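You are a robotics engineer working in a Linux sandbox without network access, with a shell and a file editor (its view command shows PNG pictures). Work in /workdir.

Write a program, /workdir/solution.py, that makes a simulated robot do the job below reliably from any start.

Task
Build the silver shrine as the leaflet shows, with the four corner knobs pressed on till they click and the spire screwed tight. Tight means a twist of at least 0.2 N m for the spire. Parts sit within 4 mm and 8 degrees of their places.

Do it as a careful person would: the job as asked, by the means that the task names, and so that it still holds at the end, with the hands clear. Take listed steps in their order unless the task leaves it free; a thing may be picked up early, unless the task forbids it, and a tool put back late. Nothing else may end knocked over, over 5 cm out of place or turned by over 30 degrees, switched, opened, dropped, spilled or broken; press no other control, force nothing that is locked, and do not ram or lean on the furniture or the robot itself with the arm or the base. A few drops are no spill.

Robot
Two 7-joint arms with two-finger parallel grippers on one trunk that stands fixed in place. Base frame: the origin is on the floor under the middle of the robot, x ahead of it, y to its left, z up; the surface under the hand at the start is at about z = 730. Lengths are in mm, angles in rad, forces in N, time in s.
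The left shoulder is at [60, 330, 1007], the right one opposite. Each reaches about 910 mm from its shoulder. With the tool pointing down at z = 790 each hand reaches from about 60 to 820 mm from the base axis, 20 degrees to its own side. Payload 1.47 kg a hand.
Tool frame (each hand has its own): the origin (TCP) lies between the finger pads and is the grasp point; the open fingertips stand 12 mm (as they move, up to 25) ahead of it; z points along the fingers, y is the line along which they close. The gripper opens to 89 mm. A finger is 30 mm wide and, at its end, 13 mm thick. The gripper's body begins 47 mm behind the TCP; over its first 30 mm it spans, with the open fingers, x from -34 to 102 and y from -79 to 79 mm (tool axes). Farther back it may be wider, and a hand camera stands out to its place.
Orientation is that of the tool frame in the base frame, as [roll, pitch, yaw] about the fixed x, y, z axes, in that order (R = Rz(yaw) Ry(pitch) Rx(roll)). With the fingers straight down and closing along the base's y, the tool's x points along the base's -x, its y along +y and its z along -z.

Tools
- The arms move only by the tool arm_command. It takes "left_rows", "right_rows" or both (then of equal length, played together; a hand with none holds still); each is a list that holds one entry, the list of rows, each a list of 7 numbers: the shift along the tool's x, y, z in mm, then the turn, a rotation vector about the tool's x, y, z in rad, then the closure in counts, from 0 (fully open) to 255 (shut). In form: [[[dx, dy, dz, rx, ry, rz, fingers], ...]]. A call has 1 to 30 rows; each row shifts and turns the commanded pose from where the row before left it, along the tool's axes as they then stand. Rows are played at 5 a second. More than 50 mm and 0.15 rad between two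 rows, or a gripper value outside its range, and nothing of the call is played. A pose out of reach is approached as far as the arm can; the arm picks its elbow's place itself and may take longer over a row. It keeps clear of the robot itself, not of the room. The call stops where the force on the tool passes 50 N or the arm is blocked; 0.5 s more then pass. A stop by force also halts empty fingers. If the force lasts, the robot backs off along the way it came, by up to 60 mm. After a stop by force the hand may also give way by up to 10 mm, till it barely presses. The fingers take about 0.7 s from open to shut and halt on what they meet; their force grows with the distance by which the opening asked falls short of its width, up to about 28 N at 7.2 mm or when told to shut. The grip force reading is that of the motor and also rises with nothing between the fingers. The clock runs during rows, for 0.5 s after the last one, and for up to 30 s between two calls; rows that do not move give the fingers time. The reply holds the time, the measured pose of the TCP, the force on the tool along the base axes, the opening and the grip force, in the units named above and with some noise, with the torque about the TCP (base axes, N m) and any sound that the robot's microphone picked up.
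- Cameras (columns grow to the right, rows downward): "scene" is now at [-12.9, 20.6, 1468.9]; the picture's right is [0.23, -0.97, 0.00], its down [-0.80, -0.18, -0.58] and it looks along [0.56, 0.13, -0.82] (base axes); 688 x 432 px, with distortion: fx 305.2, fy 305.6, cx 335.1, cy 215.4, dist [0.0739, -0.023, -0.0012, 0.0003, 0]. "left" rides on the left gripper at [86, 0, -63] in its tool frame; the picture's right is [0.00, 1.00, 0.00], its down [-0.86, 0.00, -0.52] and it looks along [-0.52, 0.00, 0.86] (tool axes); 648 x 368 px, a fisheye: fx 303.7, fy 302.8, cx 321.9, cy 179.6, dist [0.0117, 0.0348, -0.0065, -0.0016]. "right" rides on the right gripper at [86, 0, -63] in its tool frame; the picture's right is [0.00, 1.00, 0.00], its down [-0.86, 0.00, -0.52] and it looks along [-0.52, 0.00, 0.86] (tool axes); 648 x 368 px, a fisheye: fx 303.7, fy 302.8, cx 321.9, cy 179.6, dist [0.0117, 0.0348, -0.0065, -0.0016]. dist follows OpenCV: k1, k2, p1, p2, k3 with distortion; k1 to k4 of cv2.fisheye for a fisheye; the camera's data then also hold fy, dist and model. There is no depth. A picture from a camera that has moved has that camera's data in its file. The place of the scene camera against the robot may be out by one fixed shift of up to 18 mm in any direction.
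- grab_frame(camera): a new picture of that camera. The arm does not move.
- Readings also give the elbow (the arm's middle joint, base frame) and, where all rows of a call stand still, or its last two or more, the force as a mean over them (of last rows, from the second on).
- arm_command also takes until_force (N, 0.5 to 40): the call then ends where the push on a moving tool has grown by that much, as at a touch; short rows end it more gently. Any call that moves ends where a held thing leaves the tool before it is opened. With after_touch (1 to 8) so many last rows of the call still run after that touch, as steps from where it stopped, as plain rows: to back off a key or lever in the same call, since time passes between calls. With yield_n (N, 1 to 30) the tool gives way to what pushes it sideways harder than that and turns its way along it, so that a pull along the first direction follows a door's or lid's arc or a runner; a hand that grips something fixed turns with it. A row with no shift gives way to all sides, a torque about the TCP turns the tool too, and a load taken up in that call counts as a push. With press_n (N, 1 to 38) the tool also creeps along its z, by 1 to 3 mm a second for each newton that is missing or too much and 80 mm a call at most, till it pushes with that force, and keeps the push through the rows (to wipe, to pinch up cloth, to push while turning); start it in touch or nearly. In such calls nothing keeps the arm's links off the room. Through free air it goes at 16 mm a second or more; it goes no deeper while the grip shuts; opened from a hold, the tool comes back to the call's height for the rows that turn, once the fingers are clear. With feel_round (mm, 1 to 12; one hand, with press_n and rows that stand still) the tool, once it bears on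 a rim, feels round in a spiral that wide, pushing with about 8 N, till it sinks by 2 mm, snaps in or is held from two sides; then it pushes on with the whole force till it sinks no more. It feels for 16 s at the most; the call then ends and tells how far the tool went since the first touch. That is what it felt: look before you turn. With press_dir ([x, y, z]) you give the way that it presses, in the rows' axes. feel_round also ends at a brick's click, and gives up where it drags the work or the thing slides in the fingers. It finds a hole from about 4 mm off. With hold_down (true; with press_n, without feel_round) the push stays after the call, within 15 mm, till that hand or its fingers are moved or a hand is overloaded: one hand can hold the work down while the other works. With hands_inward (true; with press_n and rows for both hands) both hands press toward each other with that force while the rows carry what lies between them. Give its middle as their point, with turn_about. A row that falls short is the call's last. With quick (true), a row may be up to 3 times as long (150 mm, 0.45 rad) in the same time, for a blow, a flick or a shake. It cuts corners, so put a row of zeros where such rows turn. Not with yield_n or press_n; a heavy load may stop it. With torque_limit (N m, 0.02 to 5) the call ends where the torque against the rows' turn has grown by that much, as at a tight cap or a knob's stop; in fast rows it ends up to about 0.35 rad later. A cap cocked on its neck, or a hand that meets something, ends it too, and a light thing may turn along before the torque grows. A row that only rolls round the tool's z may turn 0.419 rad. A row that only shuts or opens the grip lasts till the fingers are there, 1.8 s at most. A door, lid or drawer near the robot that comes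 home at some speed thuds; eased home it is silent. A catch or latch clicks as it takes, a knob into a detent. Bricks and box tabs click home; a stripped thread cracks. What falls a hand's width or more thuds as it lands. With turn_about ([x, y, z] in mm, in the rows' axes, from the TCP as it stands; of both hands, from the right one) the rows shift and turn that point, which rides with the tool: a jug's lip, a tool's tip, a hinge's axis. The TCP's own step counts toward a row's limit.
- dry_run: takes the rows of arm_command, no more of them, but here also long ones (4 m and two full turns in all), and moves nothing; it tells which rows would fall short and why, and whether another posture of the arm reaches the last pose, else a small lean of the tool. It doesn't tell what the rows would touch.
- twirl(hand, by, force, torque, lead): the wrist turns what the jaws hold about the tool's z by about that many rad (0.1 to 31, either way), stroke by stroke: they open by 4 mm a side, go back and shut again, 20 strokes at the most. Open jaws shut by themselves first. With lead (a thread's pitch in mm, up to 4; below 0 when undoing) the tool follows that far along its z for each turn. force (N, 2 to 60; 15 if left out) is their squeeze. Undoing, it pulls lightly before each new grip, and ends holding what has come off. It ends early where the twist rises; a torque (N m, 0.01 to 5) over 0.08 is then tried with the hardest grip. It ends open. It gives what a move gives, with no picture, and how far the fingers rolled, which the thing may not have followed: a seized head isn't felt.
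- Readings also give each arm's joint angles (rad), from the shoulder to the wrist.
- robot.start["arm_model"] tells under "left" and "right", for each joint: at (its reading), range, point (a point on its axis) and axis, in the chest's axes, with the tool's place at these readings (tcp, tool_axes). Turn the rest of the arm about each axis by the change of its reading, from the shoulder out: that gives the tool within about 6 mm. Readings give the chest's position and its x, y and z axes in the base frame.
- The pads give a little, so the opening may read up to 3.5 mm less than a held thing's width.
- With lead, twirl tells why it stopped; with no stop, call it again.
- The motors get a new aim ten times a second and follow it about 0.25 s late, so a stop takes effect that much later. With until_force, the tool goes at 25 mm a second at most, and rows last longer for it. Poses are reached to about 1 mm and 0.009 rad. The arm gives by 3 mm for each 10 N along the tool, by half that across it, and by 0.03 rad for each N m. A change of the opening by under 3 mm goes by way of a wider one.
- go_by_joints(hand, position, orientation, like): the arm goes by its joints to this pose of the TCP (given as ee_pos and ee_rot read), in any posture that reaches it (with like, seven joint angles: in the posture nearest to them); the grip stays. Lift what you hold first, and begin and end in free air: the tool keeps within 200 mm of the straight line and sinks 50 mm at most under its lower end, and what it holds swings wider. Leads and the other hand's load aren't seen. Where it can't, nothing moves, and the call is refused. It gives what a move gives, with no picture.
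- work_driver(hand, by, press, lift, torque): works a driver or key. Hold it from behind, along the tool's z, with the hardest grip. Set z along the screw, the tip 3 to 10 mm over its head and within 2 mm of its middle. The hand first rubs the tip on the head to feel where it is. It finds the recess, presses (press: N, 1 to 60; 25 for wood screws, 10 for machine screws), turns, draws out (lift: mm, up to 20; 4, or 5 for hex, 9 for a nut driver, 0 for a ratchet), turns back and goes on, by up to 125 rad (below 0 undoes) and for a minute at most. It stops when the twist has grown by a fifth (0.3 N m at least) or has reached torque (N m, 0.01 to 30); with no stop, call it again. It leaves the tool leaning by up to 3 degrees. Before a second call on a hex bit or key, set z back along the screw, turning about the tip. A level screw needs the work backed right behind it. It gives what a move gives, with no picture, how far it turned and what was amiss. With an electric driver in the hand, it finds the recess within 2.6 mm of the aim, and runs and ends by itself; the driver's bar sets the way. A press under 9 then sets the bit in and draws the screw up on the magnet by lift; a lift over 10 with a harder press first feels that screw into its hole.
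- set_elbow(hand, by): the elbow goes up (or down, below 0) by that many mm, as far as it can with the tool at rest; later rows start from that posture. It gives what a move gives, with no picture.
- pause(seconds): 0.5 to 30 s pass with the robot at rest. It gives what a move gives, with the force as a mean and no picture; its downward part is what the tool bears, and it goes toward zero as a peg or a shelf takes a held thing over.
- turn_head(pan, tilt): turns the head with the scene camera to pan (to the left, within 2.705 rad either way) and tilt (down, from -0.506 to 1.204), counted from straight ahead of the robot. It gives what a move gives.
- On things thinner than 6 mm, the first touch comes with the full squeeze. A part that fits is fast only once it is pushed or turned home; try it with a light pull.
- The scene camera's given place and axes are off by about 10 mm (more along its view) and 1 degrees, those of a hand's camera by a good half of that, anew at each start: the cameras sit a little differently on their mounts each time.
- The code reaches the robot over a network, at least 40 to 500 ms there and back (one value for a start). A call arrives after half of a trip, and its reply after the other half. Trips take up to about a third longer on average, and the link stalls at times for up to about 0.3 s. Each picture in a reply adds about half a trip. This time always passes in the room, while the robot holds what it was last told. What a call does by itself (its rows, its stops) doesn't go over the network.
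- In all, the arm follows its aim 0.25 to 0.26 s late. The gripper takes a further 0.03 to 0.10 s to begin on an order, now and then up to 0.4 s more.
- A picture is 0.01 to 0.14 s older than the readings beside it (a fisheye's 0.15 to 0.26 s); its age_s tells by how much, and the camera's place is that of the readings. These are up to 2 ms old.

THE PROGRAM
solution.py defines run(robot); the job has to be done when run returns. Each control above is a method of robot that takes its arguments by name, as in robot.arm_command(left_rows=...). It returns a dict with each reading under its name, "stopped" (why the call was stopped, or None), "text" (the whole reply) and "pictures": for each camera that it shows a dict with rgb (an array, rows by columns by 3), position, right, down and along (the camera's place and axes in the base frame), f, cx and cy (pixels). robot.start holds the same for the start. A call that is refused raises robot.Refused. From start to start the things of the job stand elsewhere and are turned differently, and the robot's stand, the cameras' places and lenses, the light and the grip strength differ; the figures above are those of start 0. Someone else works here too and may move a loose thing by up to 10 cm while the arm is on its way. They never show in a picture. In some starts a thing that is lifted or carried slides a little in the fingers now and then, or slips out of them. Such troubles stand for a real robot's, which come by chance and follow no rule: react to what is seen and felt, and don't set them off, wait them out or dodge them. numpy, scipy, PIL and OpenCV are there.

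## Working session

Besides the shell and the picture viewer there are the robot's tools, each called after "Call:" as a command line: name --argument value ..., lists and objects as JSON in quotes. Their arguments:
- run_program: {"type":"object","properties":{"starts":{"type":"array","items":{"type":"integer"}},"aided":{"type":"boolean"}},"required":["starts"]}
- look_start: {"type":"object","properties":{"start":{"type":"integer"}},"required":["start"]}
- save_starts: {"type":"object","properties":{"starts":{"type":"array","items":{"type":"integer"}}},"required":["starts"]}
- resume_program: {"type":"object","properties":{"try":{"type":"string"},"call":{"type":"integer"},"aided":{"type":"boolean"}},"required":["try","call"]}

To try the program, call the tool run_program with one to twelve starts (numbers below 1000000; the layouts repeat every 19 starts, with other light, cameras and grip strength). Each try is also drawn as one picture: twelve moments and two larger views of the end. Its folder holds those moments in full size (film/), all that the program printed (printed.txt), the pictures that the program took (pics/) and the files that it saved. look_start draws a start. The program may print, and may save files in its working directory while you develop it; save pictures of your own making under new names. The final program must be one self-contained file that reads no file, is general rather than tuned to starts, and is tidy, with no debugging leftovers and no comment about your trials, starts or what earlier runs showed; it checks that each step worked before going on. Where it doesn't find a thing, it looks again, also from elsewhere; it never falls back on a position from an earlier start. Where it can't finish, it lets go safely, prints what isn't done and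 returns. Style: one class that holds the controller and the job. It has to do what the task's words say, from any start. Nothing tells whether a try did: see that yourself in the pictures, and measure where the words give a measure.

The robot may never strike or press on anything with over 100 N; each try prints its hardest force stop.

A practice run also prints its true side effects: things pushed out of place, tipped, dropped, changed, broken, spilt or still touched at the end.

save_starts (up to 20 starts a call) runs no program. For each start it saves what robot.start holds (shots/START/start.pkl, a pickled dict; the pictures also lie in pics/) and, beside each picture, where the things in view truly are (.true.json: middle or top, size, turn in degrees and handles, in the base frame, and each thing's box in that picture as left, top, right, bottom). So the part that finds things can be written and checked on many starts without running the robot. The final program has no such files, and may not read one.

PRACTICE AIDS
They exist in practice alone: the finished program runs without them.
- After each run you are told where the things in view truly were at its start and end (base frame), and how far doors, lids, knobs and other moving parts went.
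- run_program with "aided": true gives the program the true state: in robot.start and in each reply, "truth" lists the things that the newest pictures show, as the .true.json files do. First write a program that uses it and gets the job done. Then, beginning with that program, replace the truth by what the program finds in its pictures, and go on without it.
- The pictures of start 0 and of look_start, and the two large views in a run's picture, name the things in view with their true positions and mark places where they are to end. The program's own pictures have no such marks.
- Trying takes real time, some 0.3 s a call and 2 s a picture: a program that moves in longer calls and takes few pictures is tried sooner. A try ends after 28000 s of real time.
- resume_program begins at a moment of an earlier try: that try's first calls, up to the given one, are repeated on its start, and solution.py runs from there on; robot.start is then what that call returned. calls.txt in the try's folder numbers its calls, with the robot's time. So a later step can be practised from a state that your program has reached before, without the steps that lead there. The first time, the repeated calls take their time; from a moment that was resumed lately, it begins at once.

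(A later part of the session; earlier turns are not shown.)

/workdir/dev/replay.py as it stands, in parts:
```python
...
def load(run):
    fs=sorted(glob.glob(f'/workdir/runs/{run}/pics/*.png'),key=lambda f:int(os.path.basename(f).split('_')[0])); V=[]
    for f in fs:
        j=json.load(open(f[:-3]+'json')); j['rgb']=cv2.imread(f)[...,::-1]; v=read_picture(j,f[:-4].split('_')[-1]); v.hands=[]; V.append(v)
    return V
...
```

View /workdir/runs/042_start215/film.png

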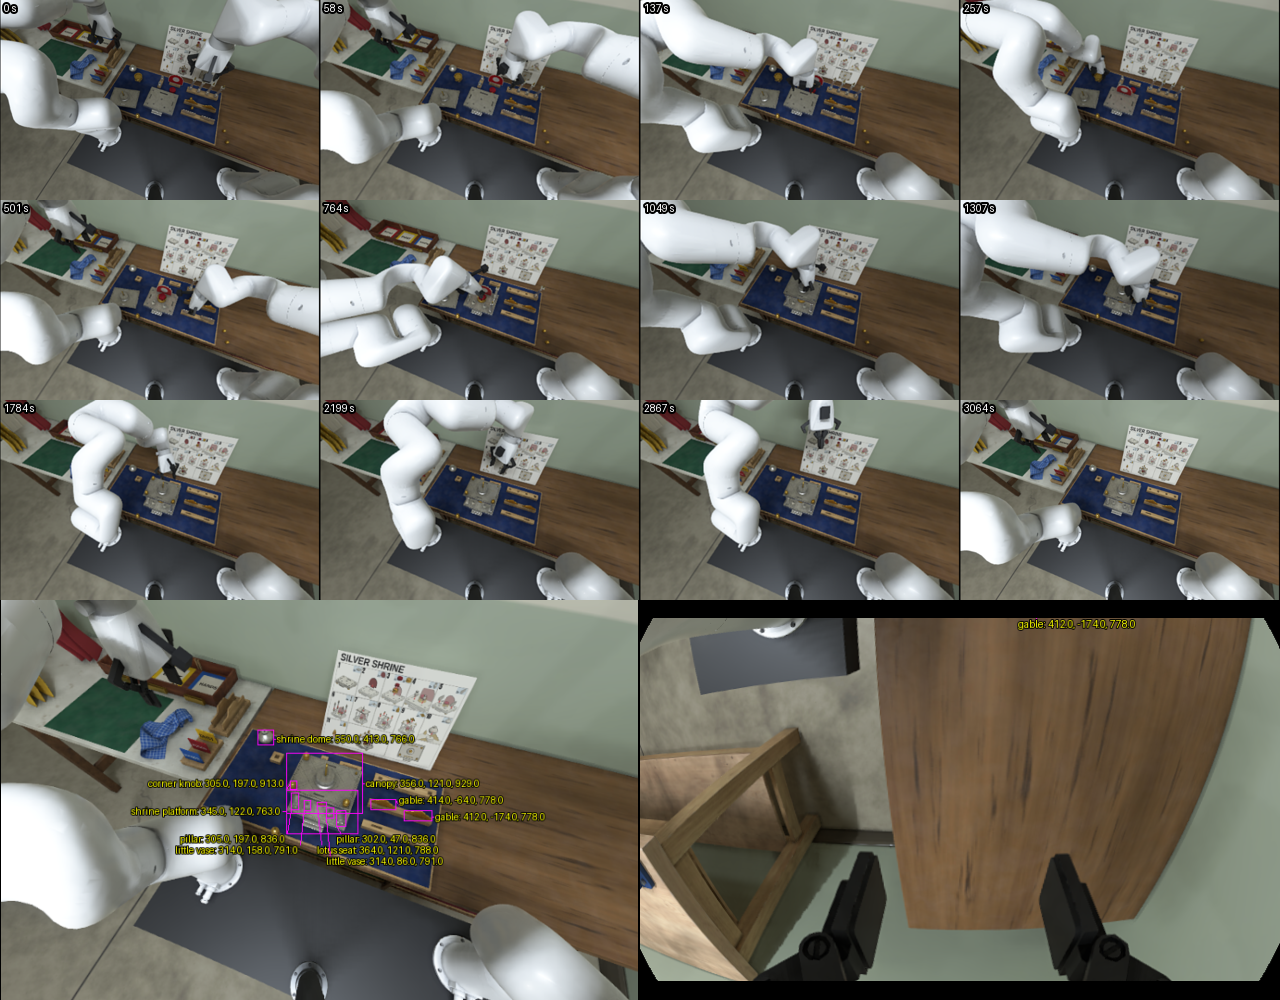

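```bash
cd /workdir; python3 - <<'E'
import glob,json,numpy as np,os
for run,first in (('042_start215',84),('042_start234',80)):
    fs=sorted(glob.glob(f'runs/{run}/pics/*.png'),key=lambda f:int(os.path.basename(f).split('_')[0])); print(run,len(fs))
    for i,f in enumerate(fs):
        j=json.load(open(f[:-3]+'json'))
        if i>=first:
            p,a=np.array(j['position']),np.array(j['along']); q=p+a*(760-p[2])/a[2] if a[2]<-0.1 else p*0
            print(i,os.path.basename(f)[:-4].replace('_right','R').replace('_left','L'),'%d,%d,%d'%tuple(p),'>%d,%d'%tuple(q[:2]),end=' | ')
    print()
E
```

```text
042_start215 267
84 658R 416,-72,1251 >792,511 | 85 661R 416,-72,1251 >792,511 | 86 664R 416,-72,1251 >792,511 | 87 668L 327,410,1162 >328,653 | 88 689L 276,235,998 >306,376 | 89 692L 426,373,998 >283,355 | 90 695L 248,470,999 >310,340 | 91 700L 355,118,1051 >355,118 | 92 705L 354,120,1050 >354,119 | 93 709L 410,294,992 >287,362 | 94 712L 370,460,992 >293,341 | 95 716L 232,408,933 >315,343 | 96 730L 415,56,1035 >297,176 | 97 748L 356,118,1157 >354,117 | 98 754R 294,-373,884 >307,-298 | 99 757R 395,-275,885 >320,-287 | 100 760R 270,-213,885 >306,-280 | 101 765R 244,-344,937 >251,-310 | 102 769R 373,-290,845 >277,-302 | 103 773R 235,-270,937 >250,-301 | 104 777R 476,-160,934 >447,-59 | 105 781R 550,14,969 >446,-59 | 106 785R 414,-36,960 >446,-59 | 107 788R 418,-179,936 >383,-79 | 108 791R 468,-13,935 >384,-78 | 109 796R 294,-20,936 >383,-79 | 110 803L 265,-215,885 >303,-280 | 111 808L 232,-328,886 >301,-294 | 112 812L 343,-370,870 >318,-309 | 113 818R 316,-432,1004 >310,-285 | 114 821R 455,-293,1004 >308,-288 | 115 824R 340,-147,1004 >310,-291 | 116 827R 189,-209,1004 >313,-289 | 117 831R 244,-455,885 >284,-391 | 118 835R 374,-401,885 >300,-384 | 119 838R 282,-297,886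 >289,-373 | 120 844L 207,-234,885 >245,-300 | 121 849L 186,-368,887 >242,-316 | 122 853L 285,-390,869 >260,-329 | 123 868L 362,-18,1021 >252,96 | 124 884L 356,117,1156 >355,118 | 125 890R 415,-53,921 >446,-59 | 126 894R 462,67,969 >446,-58 | 127 899R 538,-62,885 >462,-58 | 128 927L 357,117,1156 >357,120 | 129 935R 415,-51,920 >446,-56 | 130 941R 463,68,969 >446,-58 | 131 947L 463,93,970 >442,83 | 132 952L 572,3,901 >437,89 | 133 956L 480,239,1026 >441,83 | 134 960L 275,-94,935 >380,-82 | 135 964L 387,-187,934 >382,-82 | 136 968L 463,-82,884 >388,-80 | 137 981L 376,153,1020 >240,234 | 138 996L 357,117,1156 >356,119 | 139 1002R 205,-377,885 >281,-382 | 140 1005R 279,-466,886 >289,-391 | 141 1009R 384,-402,870 >320,-387 | 142 1026R 459,279,1020 >378,142 | 143 1040R 357,121,1155 >355,120 | 144 1058R 356,121,1156 >355,121 | 145 1065L 484,94,925 >470,82 | 146 1070L 579,23,868 >473,84 | 147 1074L 504,240,1020 >472,85 | 148 1094R 357,120,1156 >357,121 | 149 1102L 485,93,926 >471,81 | 150 1109L 578,21,867 >473,82 | 151 1116L 504,241,1020 >472,85 | 152 1121L 201,57,921 >193,154 | 153 1126L 201,195,906 >193,167 | 154 1131L 103,120,926 >197,158 | 155 1135L 307,39,1012 >206,155 | 156 1140L 212,193,912 >205,164 | 157 1145L 116,114,934 >211,155 | 158 1149L 283,13,1019 >217,154 | 159 1153L 231,186,920 >216,158 | 160 1159L 484,102,925 >471,90 | 161 1164L 581,31,868 >475,91 | 162 1168L 503,249,1020 >474,93 | 163 1187R 357,120,1156 >356,121 | 164 1195L 485,102,926 >471,89 | 165 1202L 579,32,868 >474,91 | 166 1208L 503,249,1019 >474,93 | 167 1213L 512,405,877 >510,476 | 168 1217L 631,535,947 >524,497 | 169 1221L 477,572,879 >504,505 | 170 1225L 507,338,927 >515,438 | 171 1228L 620,471,927 >521,446 | 172 1231L 457,534,928 >512,449 | 173 1236L 164,73,947 >180,185 | 174 1239L 204,73,947 >185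,185 | 175 1244L 189,232,900 >184,204 | 176 1249L 483,103,923 >470,92 | 177 1254L 580,29,868 >474,90 | 178 1258L 503,249,1019 >473,95 | 179 1279R 357,120,1157 >357,121 | 180 1287L 484,100,924 >472,89 | 181 1294L 579,29,867 >476,89 | 182 1300L 503,249,1020 >474,95 | 183 1305L 272,261,915 >262,248 | 184 1309L 438,179,1064 >266,247 | 185 1313L 267,377,961 >261,254 | 186 1318L 149,75,913 >233,226 | 187 1322L 427,200,1063 >247,234 | 188 1326L 259,361,962 >240,241 | 189 1332L 128,96,928 >265,226 | 190 1337L 314,197,1065 >261,223 | 191 1341L 281,349,973 >260,221 | 192 1346L 484,103,925 >472,91 | 193 1351L 581,32,869 >475,92 | 194 1355L 502,249,1020 >473,93 | 195 1375R 357,119,1156 >358,120 | 196 1383L 485,104,924 >472,91 | 197 1391L 580,31,868 >475,91 | 198 1397L 503,249,1019 >473,93 | 199 1403R 420,-143,933 >379,-45 | 200 1406R 408,-21,960 >379,-47 | 201 1411R 345,-26,960 >379,-46 | 202 1416R 432,-140,941 >391,-38 | 203 1421R 420,-14,966 >389,-41 | 204 1424R 357,-21,967 >392,-41 | 205 1428R 453,-128,955 >410,-18 | 206 1433R 445,-3,981 >411,-31 | 207 1438R 382,-10,980 >420,-31 | 208 1444L 485,101,923 >472,90 | 209 1449L 580,33,869 >473,93 | 210 1453L 503,249,1020 >474,94 | 211 1474R 357,119,1156 >361,121 | 212 1482L 484,100,924 >471,88 | 213 1489L 579,34,869 >471,95 | 214 1495L 503,249,1021 >474,93 | 215 1499L 486,102,924 >472,90 | 216 1504L 582,30,868 >476,90 | 217 1508L 502,249,1021 >472,93 | 218 1529R 356,119,1157 >361,123 | 219 1537L 487,101,925 >474,90 | 220 1544L 580,30,868 >474,91 | 221 1550L 503,249,1021 >472,94 | 222 1555L 147,113,968 >220,215 | 223 1559L 340,68,1071 >223,215 | 224 1563L 321,371,921 >222,220 | 225 1567L 479,430,969 >460,554 | 226 1570L 559,584,969 >446,527 | 227 1573L 386,610,970 >477,522 | 228 1577L 448,178,964 >426,173 | 229 1582L 598,101,920 >432,170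 | 230 1587L 441,354,922 >428,173 | 231 1592L 484,104,923 >471,92 | 232 1597L 580,32,869 >473,93 | 233 1601L 503,249,1020 >473,94 | 234 1640R 358,119,1156 >362,122 | 235 1648L 485,105,924 >472,93 | 236 1655L 580,31,870 >472,93 | 237 1661L 503,249,1020 >472,94 | 238 1668R 243,-128,878 >192,-78 | 239 1673R 220,7,878 >189,-57 | 240 1678R 99,-58,879 >170,-67 | 241 1684L 193,399,923 >189,381 | 242 1689L 306,434,868 >195,386 | 243 1693L 205,370,963 >190,386 | 244 1699R 470,-107,946 >428,-3 | 245 1703R 569,111,936 >420,-17 | 246 1708R 398,10,973 >434,-12 | 247 1714L 486,104,924 >473,91 | 248 1719L 579,31,869 >473,92 | 249 1723L 503,248,1020 >473,95 | 250 1744R 359,118,1157 >361,122 | 251 1752L 486,104,924 >473,91 | 252 1759L 580,32,870 >473,94 | 253 1765L 502,249,1020 >472,94 | 254 1769L 517,428,947 >505,541 | 255 1772L 602,580,947 >498,531 | 256 1775L 431,613,947 >508,530 | 257 1779L 485,103,925 >472,91 | 258 1784L 580,32,867 >474,92 | 259 1788L 502,248,1020 >472,93 | 260 1808R 360,118,1157 >362,122 | 261 1816L 486,104,924 >472,92 | 262 1824L 579,30,868 >473,91 | 263 1830L 502,248,1019 >472,93 | 264 1834L 484,103,923 >471,92 | 265 1839L 581,30,869 >475,90 | 266 1843L 503,248,1020 >472,93 | 
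042_start234 234
80 617L 192,416,993 >317,352 | 81 620L 353,472,994 >297,342 | 82 625L 385,333,933 >288,367 | 83 641L 431,76,1035 >286,162 | 84 657L 357,119,1156 >357,119 | 85 664R 297,-373,885 >309,-298 | 86 667R 396,-274,885 >321,-287 | 87 670R 271,-213,886 >307,-280 | 88 675R 244,-339,907 >250,-311 | 89 680R 374,-295,854 >268,-307 | 90 686R 238,-279,907 >250,-304 | 91 690R 418,-180,935 >383,-79 | 92 693R 468,-14,935 >384,-79 | 93 698R 295,-22,935 >384,-80 | 94 703R 476,-160,934 >447,-58 | 95 707R 550,14,969 >446,-58 | 96 711R 413,-35,960 >445,-58 | 97 718L 289,-168,855 >309,-273 | 98 723L 394,-266,887 >320,-286 | 99 727L 338,-370,870 >316,-307 | 100 744L 381,149,1020 >247,230 | 101 761L 358,118,1156 >358,119 | 102 764L 358,118,1156 >358,119 | 103 767L 357,120,1156 >359,117 | 104 786L 208,-236,886 >248,-301 | 105 791L 190,-367,884 >244,-314 | 106 795L 286,-387,871 >259,-325 | 107 811L 365,-17,1020 >254,96 | 108 826L 357,119,1156 >357,119 | 109 835R 414,-51,922 >445,-58 | 110 839R 460,68,969 >446,-57 | 111 844R 538,-63,884 >463,-60 | 112 860R 473,109,1021 >361,-2 | 113 875R 356,121,1155 >355,120 | 114 880R 277,-65,936 >383,-78 | 115 884R 390,47,968 >384,-79 | 116 888R 464,-78,885 >388,-79 | 117 905R 449,262,1021 >369,127 | 118 920R 356,121,1155 >356,119 | 119 924R 510,-184,939 >402,-175 | 120 929R 412,-261,915 >412,-167 | 121 945R 304,207,1034 >303,39 | 122 960R 357,122,1155 >355,119 | 123 966L 513,-70,940 >405,-62 | 124 970L 413,-150,914 >414,-57 | 125 988L 410,206,1033 >410,38 | 126 1003L 358,119,1156 >356,119 | 127 1007L 536,320,919 >553,415 | 128 1010L 642,427,919 >547,411 | 129 1013L 507,494,920 >554,408 | 130 1016L 458,411,920 >556,411 | 131 1019L 544,503,921 >551,406 | 132 1023L 636,425,892 >557,413 | 133 1040L 433,75,1085 >263,174 | 134 1057L 358,119,1155 >356,119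 | 135 1061L 172,103,982 >215,229 | 136 1065L 373,117,1084 >212,227 | 137 1069L 255,377,906 >211,218 | 138 1075R 241,322,1042 >157,16 | 139 1081R 170,212,1011 >218,224 | 140 1086R 180,146,1067 >254,316 | 141 1099L 171,100,982 >213,226 | 142 1103L 373,116,1083 >212,226 | 143 1107L 259,376,905 >215,219 | 144 1116R 225,254,1127 >197,188 | 145 1121R 191,268,1012 >214,223 | 146 1126R 167,152,1056 >264,303 | 147 1140L 174,101,982 >216,228 | 148 1144L 374,117,1084 >213,226 | 149 1148L 249,351,981 >214,221 | 150 1157R 227,255,1120 >198,190 | 151 1162R 192,270,1015 >215,226 | 152 1167R 169,153,1049 >262,302 | 153 1185R 399,194,1086 >301,23 | 154 1201L 357,119,1156 >356,121 | 155 1206L 358,120,1156 >357,118 | 156 1266L 226,124,1087 >372,257 | 157 1270L 380,153,1055 >224,237 | 158 1275L 319,278,1052 >289,102 | 159 1283R 400,119,1083 >256,252 | 160 1288R 400,263,1083 >258,131 | 161 1292R 255,272,1040 >375,122 | 162 1297R 389,110,1083 >265,260 | 163 1301R 425,265,1117 >250,138 | 164 1306R 284,273,1053 >341,142 | 165 1334L 264,6,1100 >444,103 | 166 1337L 434,-13,1100 >283,124 | 167 1342L 390,135,1064 >316,-33 | 168 1361L 264,6,1100 >443,102 | 169 1366L 435,-13,1100 >283,124 | 170 1374L 389,133,1061 >314,-34 | 171 1378L 113,38,886 >189,47 | 172 1382L 279,-117,908 >206,32 | 173 1387L 204,78,908 >199,49 | 174 1392L 144,65,962 >256,115 | 175 1397L 202,-104,953 >256,105 | 176 1401L 239,302,1065 >258,119 | 177 1406L 340,169,1079 >232,9 | 178 1409L 374,79,1079 >186,122 | 179 1414L 239,-11,973 >787,1118 | 180 1419L 155,146,1004 >294,96 | 181 1424L 207,-94,949 >292,98 | 182 1428L 409,-45,1073 >290,101 | 183 1432L 271,70,1082 >292,97 | 184 1437L 240,14,1116 >429,122 | 185 1440L 446,-6,1116 >283,136 | 186 1445L 366,115,1107 >340,50 | 187 1464L 264,5,1100 >443,103 | 188 1470L 241,14,1117 >428,122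 | 189 1475L 446,-6,1117 >282,136 | 190 1482L 364,114,1107 >338,50 | 191 1487L 254,25,1095 >430,125 | 192 1491L 442,-5,1129 >273,141 | 193 1495L 359,108,1082 >335,49 | 194 1499L 332,112,1108 >346,44 | 195 1503L 385,85,1148 >312,66 | 196 1507L 375,-37,1018 >298,195 | 197 1531L 265,6,1101 >445,105 | 198 1538L 360,107,1081 >336,48 | 199 1544L 333,112,1108 >347,45 | 200 1550L 385,85,1148 >313,67 | 201 1554L 239,2,1088 >418,87 | 202 1557L 408,-27,1088 >270,114 | 203 1562L 372,123,1054 >290,-35 | 204 1580L 265,7,1103 >447,107 | 205 1586L 240,1,1089 >420,87 | 206 1591L 408,-27,1089 >268,115 | 207 1598L 373,124,1054 >290,-35 | 208 1604L 232,2,1080 >407,80 | 209 1607L 400,-31,1081 >267,110 | 210 1612L 377,140,1081 >285,-30 | 211 1634L 266,7,1102 >448,107 | 212 1640L 233,3,1081 >411,80 | 213 1645L 400,-31,1081 >266,112 | 214 1652L 378,140,1080 >286,-30 | 215 1657L 237,1,1088 >418,85 | 216 1660L 408,-27,1088 >269,115 | 217 1665L 370,124,1054 >289,-34 | 218 1669L 333,85,1107 >353,18 | 219 1672L 381,63,1107 >319,35 | 220 1677L 389,-46,1021 >277,177 | 221 1701L 266,8,1102 >448,108 | 222 1708L 371,122,1055 >289,-35 | 223 1714L 333,85,1107 >354,19 | 224 1719L 381,63,1107 >319,36 | 225 1723L 252,7,1115 >437,117 | 226 1727L 442,4,1080 >294,131 | 227 1732L 376,108,1106 >351,45 | 228 1736L 353,108,1109 >363,38 | 229 1741L 539,107,1069 >198,34 | 230 1745L 385,-27,1023 >321,196 | 231 1762L 304,257,1050 >303,-52 | 232 1778L 358,121,1156 >356,121 | 233 1789R 389,201,1123 >307,-3 | 
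```

```bash
cd /workdir; md5sum solution.py final.py data/final_042.py; ls runs | grep 042; ls runs/042_start224; ls runs/042_start224/film
```

```text
7939fc145088ddd7cad133a2c65eb069  solution.py
7939fc145088ddd7cad133a2c65eb069  final.py
7939fc145088ddd7cad133a2c65eb069  data/final_042.py
042_start215
042_start224
042_start225
042_start226
042_start227
042_start228
042_start229
042_start230
042_start231
042_start232
042_start233
042_start234
calls.txt
film
film.png
pics
printed.txt
solution.py
00_0s.png
01_58s.png
02_93s.png
03_179s.png
04_276s.png
05_439s.png
06_601s.png
07_825s.png
08_1034s.png
09_1272s.png
10_1486s.png
11_1831s.png
```

```bash
cd /workdir; python3 -c "
from PIL import Image
import glob
for s in [224,225]:
    f=sorted(glob.glob(f'runs/042_start{s}/film/*.png'))
    print(f[-1], Image.open(f[-1]).size, Image.open(f'runs/042_start{s}/film.png').size)
"
```

```text
runs/042_start224/film/11_1831s.png (640, 400) (1280, 1000)
runs/042_start225/film/11_2250s.png (640, 400) (1280, 1000)
```

View /workdir/runs/042_start229/film.png

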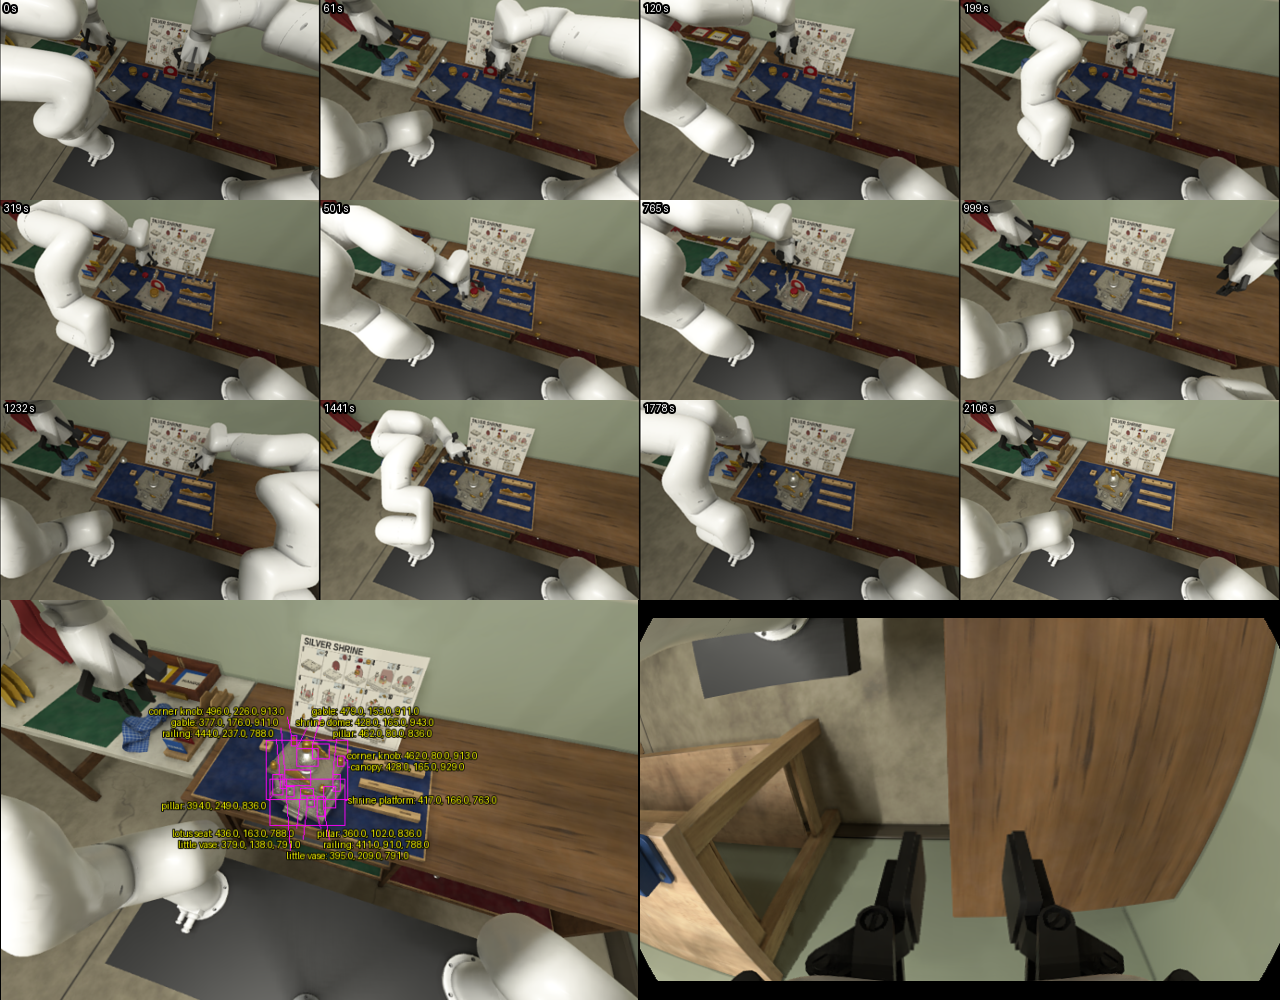

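```bash
cd /workdir; python3 -c "
from PIL import Image, ImageDraw
import glob
S=list(range(224,235))
sheet=Image.new('RGB',(4*480,3*400))
for i,s in enumerate(S):
    f=sorted(glob.glob(f'runs/042_start{s}/film/*.png'))[-1]
    im=Image.open(f).convert('RGB').crop((170,80,470,330)).resize((480,400),Image.LANCZOS)
    ImageDraw.Draw(im).text((4,4),str(s),fill=(255,255,0))
    sheet.paste(im,((i%4)*480,(i//4)*400))
sheet.save('/tmp/ends.png')
"; tail -n 12 runs/042_start229/printed.txt; ls runs/042_start229/pics | tail -5
```

```text
990_left.png
993_left.json
993_left.png
996_left.json
996_left.png
```

View /tmp/ends.png

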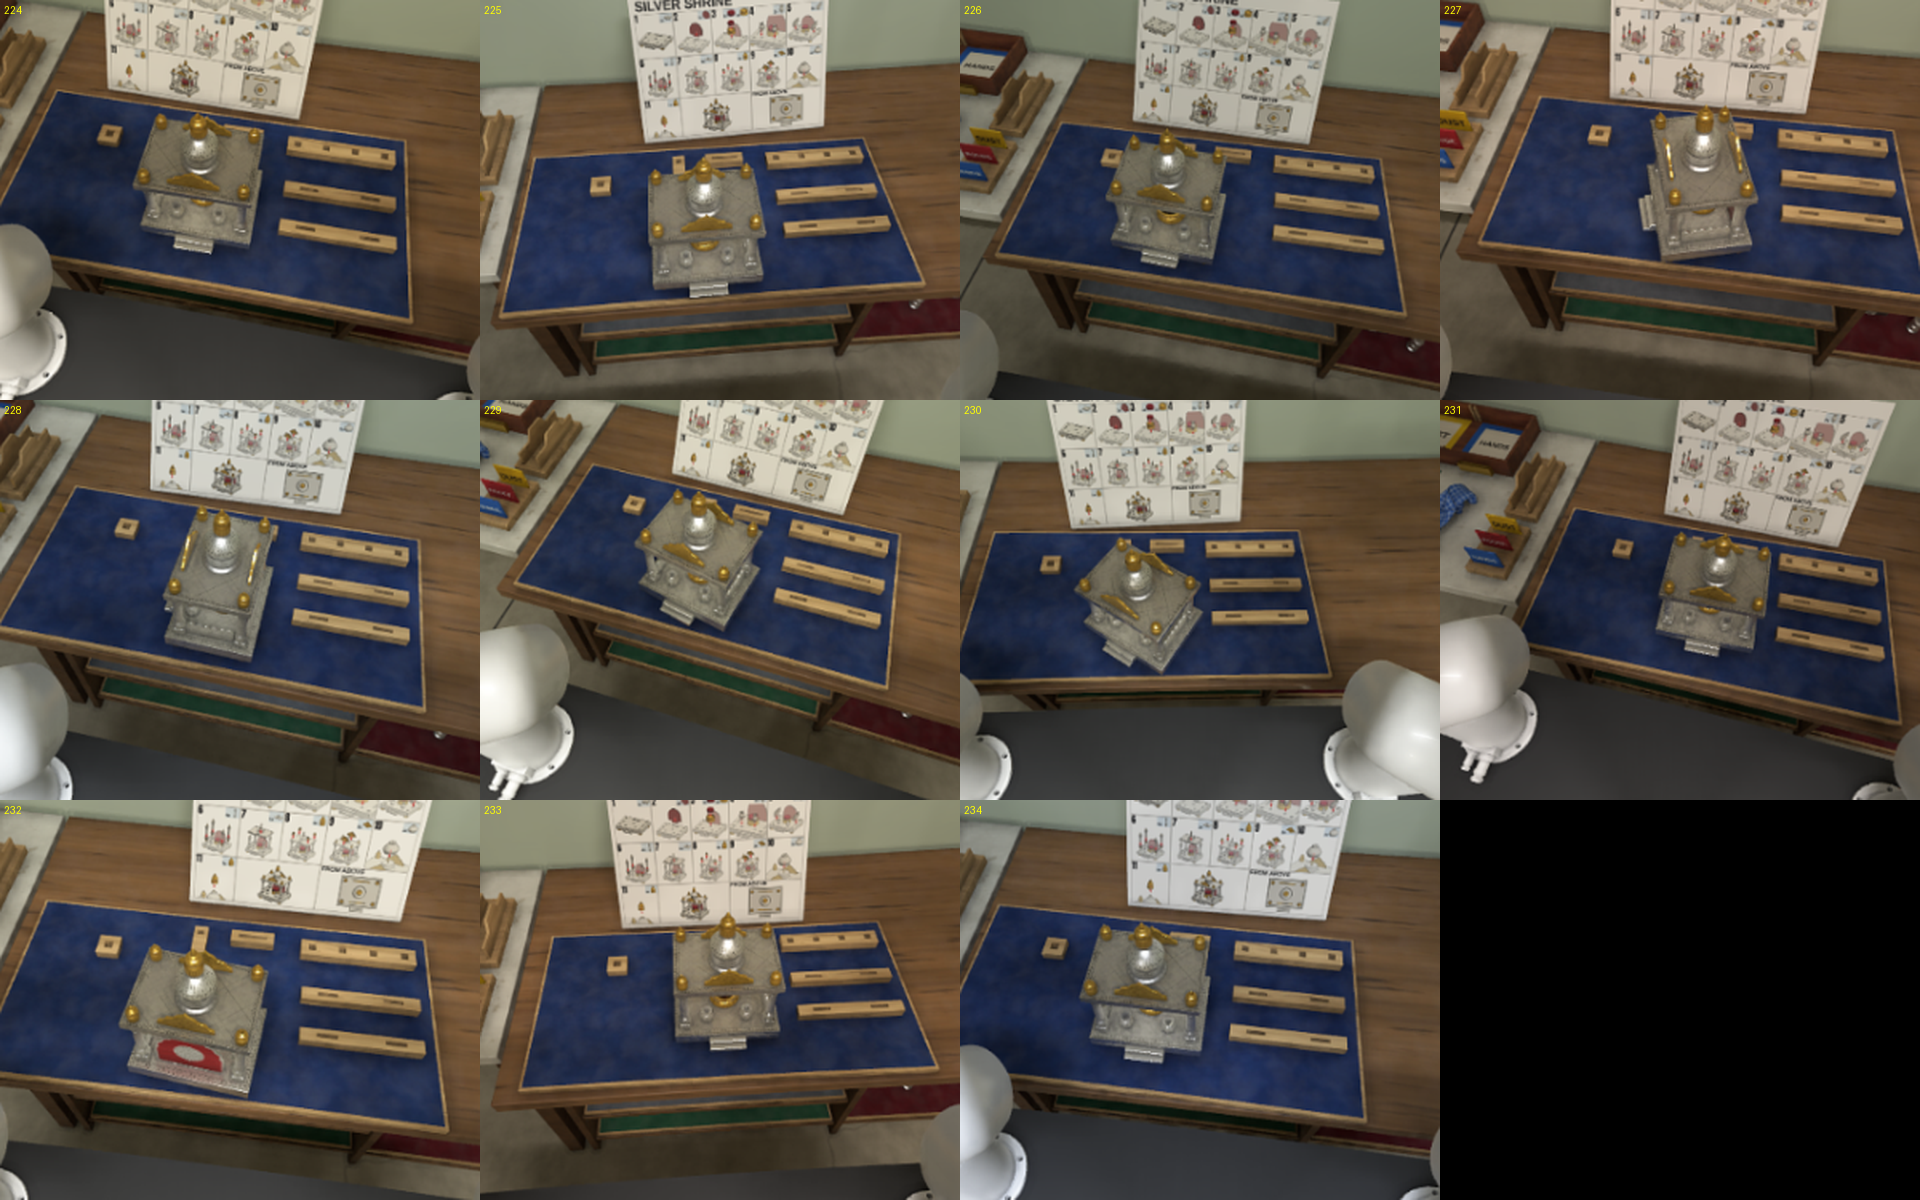

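```bash
cd /workdir; cat runs/042_start215/printed.txt; wc -l runs/042_start215/calls.txt; wc -l src/*.py; grep -n "def " final.py | awk -F'def ' '{print $1 $2}' | cut -c1-110
```

```text
Trouble: the canopy is not seen between the fingers
Trouble: the right hand was stopped on its way: stopped (right hand): the held thing left the tool; the commanded pose is now the measured one
Trouble: the right hand finds no way
Trouble: the right hand finds no way
Trouble: the right hand finds no way
Not done: knob, gable, dome, spire, spire tight
1771 runs/042_start215/calls.txt
   589 src/a_head.py
   215 src/b_move.py
   218 src/c_see.py
   308 src/d_find.py
   245 src/e_plan.py
   383 src/f_job.py
  1958 total
48:rot(vector):
52:rotvec(matrix):
56:pose(position=(0, 0, 0), turn=0.0):
65:twist(x):
69:apply(frame, points):
73:shifted(frame, vector):
77:unit(vector):
81:bearing(vector):
85:tilt(frame):
89:near(first, second, distance, angle):
93:levelled(frame, z):
97:downward(position, heading, pitch=0.0):
102:fingertip(width):
107:around(count, first=0.0):
111:ramp(x, low, high):
117:rectangle(x, y, dx, dy, z=0.0):
122:ring(x, y, radius, z=0.0, corners=20):
127:box(x, y, dx, dy, low, high):
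131:turned(*profile):
136:cut_out(*profile):
142:rims(*polygons):
152:shell(low, high, step):
159:spread_out(points, count):
168:finger_pieces(width):
175:hand_boxes(narrow, wide):
188:hand_points(narrow, wide):
192:in_hand(points, width, margin):
198:grip(width, height, lean, depth, headings, aside=0, cost=0.0, use="pass", roll=0.0):
208:grips(width, height, lowest, headings, leans=LEANS, cost=0.0, use="mount"):
221:foot_grips(width, height):
227:plate_grips(height, lowest, tab, ends=None):
240:touching(point, heading, lean, opening=0, roll=0.0):
247:approach(tool):
252:slant(tools):
258:mismatch(shape, turn):
263:kind(skins, turns=0, holds=(), entry=0.0, slack=5.0, holes=None, unseen=(), solid=None, reversible=False):
282:attitudes(shape):
407:project(lens, points):
418:sample(image, pixels):
423:read_picture(picture, hand):
453:outline(pieces, seen):
478:crossings(view, seen, samples):
485:find_edges(view, seen, samples, material, spread):
514:edge_maps(view, material):
535:match(edges, lens, spots, points, normals):
543:changes(view, earlier):
557:cell_of(points):
562:heights(relief, points):
567:resting(relief, spots, points):
574:above(relief, points):
578:in_sight(relief, points, eye):
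584:widened(relief, margin):
593:    __init__(self, robot):
615:    command(self, tool, **arguments):
631:    tcp(self, hand):
635:    joints(self, hand):
638:    width(self, hand):
641:    shoulder(self, hand):
644:    nearest(self, point):
647:    outward(self, hand, point):
651:    forward(self, hand, angles):
662:    posture(self, hand, goal):
686:    arm_points(self, hand, angles):
692:    row(self, hand, motion=(0, 0, 0, 0, 0, 0)):
695:    play(self, hand, rows, **options):
703:    line(self, hand, goal, step=35, **options):
711:    trim(self, hand, goal, tolerance=0.5):
718:    jaws(self, hand, opening):
723:    holds(self, hand):
728:    body(self, hand):
734:    raised(self, hand, frame, level):
744:    route(self, hand, goal):
762:    travel(self, hand, goal):
772:    follow(self, hand, goal):
794:    rest_pose(self, hand):
797:    middle_pose(self, hand):
800:    park(self, hand):
807:    add(self, name, where, state, carrier=None):
812:    named(self, name, *states):
815:    update(self, thing, where):
823:    centre(self, thing):
826:    deck(self):
830:    relief(self, *without):
842:    eye(self, view):
846:    masked(self, view, pieces, grow):
857:    votes(self, views, material, points):
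866:    fit(self, shape, views, seen_by, sigma, spreads, relief=None):
913:    refine(self, shape, guess, views, sigma, spreads=(6, 4, 2.5, 1.5, 1.2), relief=None, axes=np.eye(4)):
922:    best_views(self, views, point, count, relief=None):
937:    scan(self, name, views, z, allowed=lambda point: True):
959:    spots(self, shape, views, mask, known):
980:    doubts(self, point):
984:    recognise(self, shape, point, reach, views, relief):
1008:    fit_with_mounts(self, shape, guess, views, spreads, apart=0.0):
1010:        errors(x, hand):
1013:        seen_by(x, view):
1025:    photograph(self, hand, shown=None):
1036:    viewpoint(self, hand, point, heading, distance, pitch):
1048:    look_at(self, hand, point, turns, distance, pitch=0.0):
1062:    survey(self, turn=0.0):
1075:    on_tray(self, point, margin):
1078:    on_table(self, point):
1082:    locate_plate(self, name, views, z, *without):
1096:    explore(self):
1128:    locate_leaflet(self, views):
1134:    calibrate(self):
1151:    move_shrine(self, where, share=1.0):
1158:    track_shrine(self, views):
1176:    measure_shrine(self, hand, count=1):
1191:    settle(self, shape, guess, views, relief, spreads=(6, 4, 2.5, 1.5, 1.2)):
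1206:    homes(self, name):
1213:    identify(self, name, point, views, relief, tries, reach=0):
1231:    find_lost(self, views):
1257:    vacant(self, point):
1262:    examine(self, part, point):
1272:    retrace(self, part, *also):
1290:    fit_hold(self, hand, views):
1304:    regard(self, hand):
1320:    seek(self, part, turn):
1333:    crowding(self, reliefs, tool, narrow, wide):
1346:    strain(self, hand, tool, relief):
1358:    rater(self, shape, ends, parts):
1365:        reliefs(index):
1370:        rate(end, number):
1387:    plan_carry(self, parts, base, places, uses):
1413:    stations(self, shape):
1425:    meeting(self, take, put):
1448:    plan_handover(self, part, base, places):
1473:    plan_regrip(self, part, upright):
1489:    slides(self, part):
1507:    plan_drag(self, part):
1529:    plan_over(self, hands, tools, opening, part):
1539:    plan_brace(self, canopy, turner):
1568:    plan(self, parts, base, places):
1578:    rise(self, part, tool):
1583:    inspect(self, plan):
1605:    close_on(self, part, move, tool):
1617:    take(self, plan):
1634:    hand_over(self, plan):
1653:    glance(self, hand):
1663:    sink(self, hand, goal, feel):
1668:        gap():
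1671:        push(force):
1674:        sits():
1679:        stuck():
1702:    put(self, plan):
1707:        goal(height=0.0):
1732:    release(self, hand, spare):
1740:    set_down(self, hand, where, spare):
1749:    drag(self, plan):
1765:    press_knobs(self):
1790:    brace(self, plan):
1798:    screw(self, hand, point):
1807:    tighten(self):
1846:    mount(self, part, base, place):
1849:    carry(self, plan):
1867:    advance(self, name, base, places):
1899:    free_hands(self):
1918:    duties(self):
1932:    attempt(self, action):
1941:    run(self):
1957:run(robot):
```

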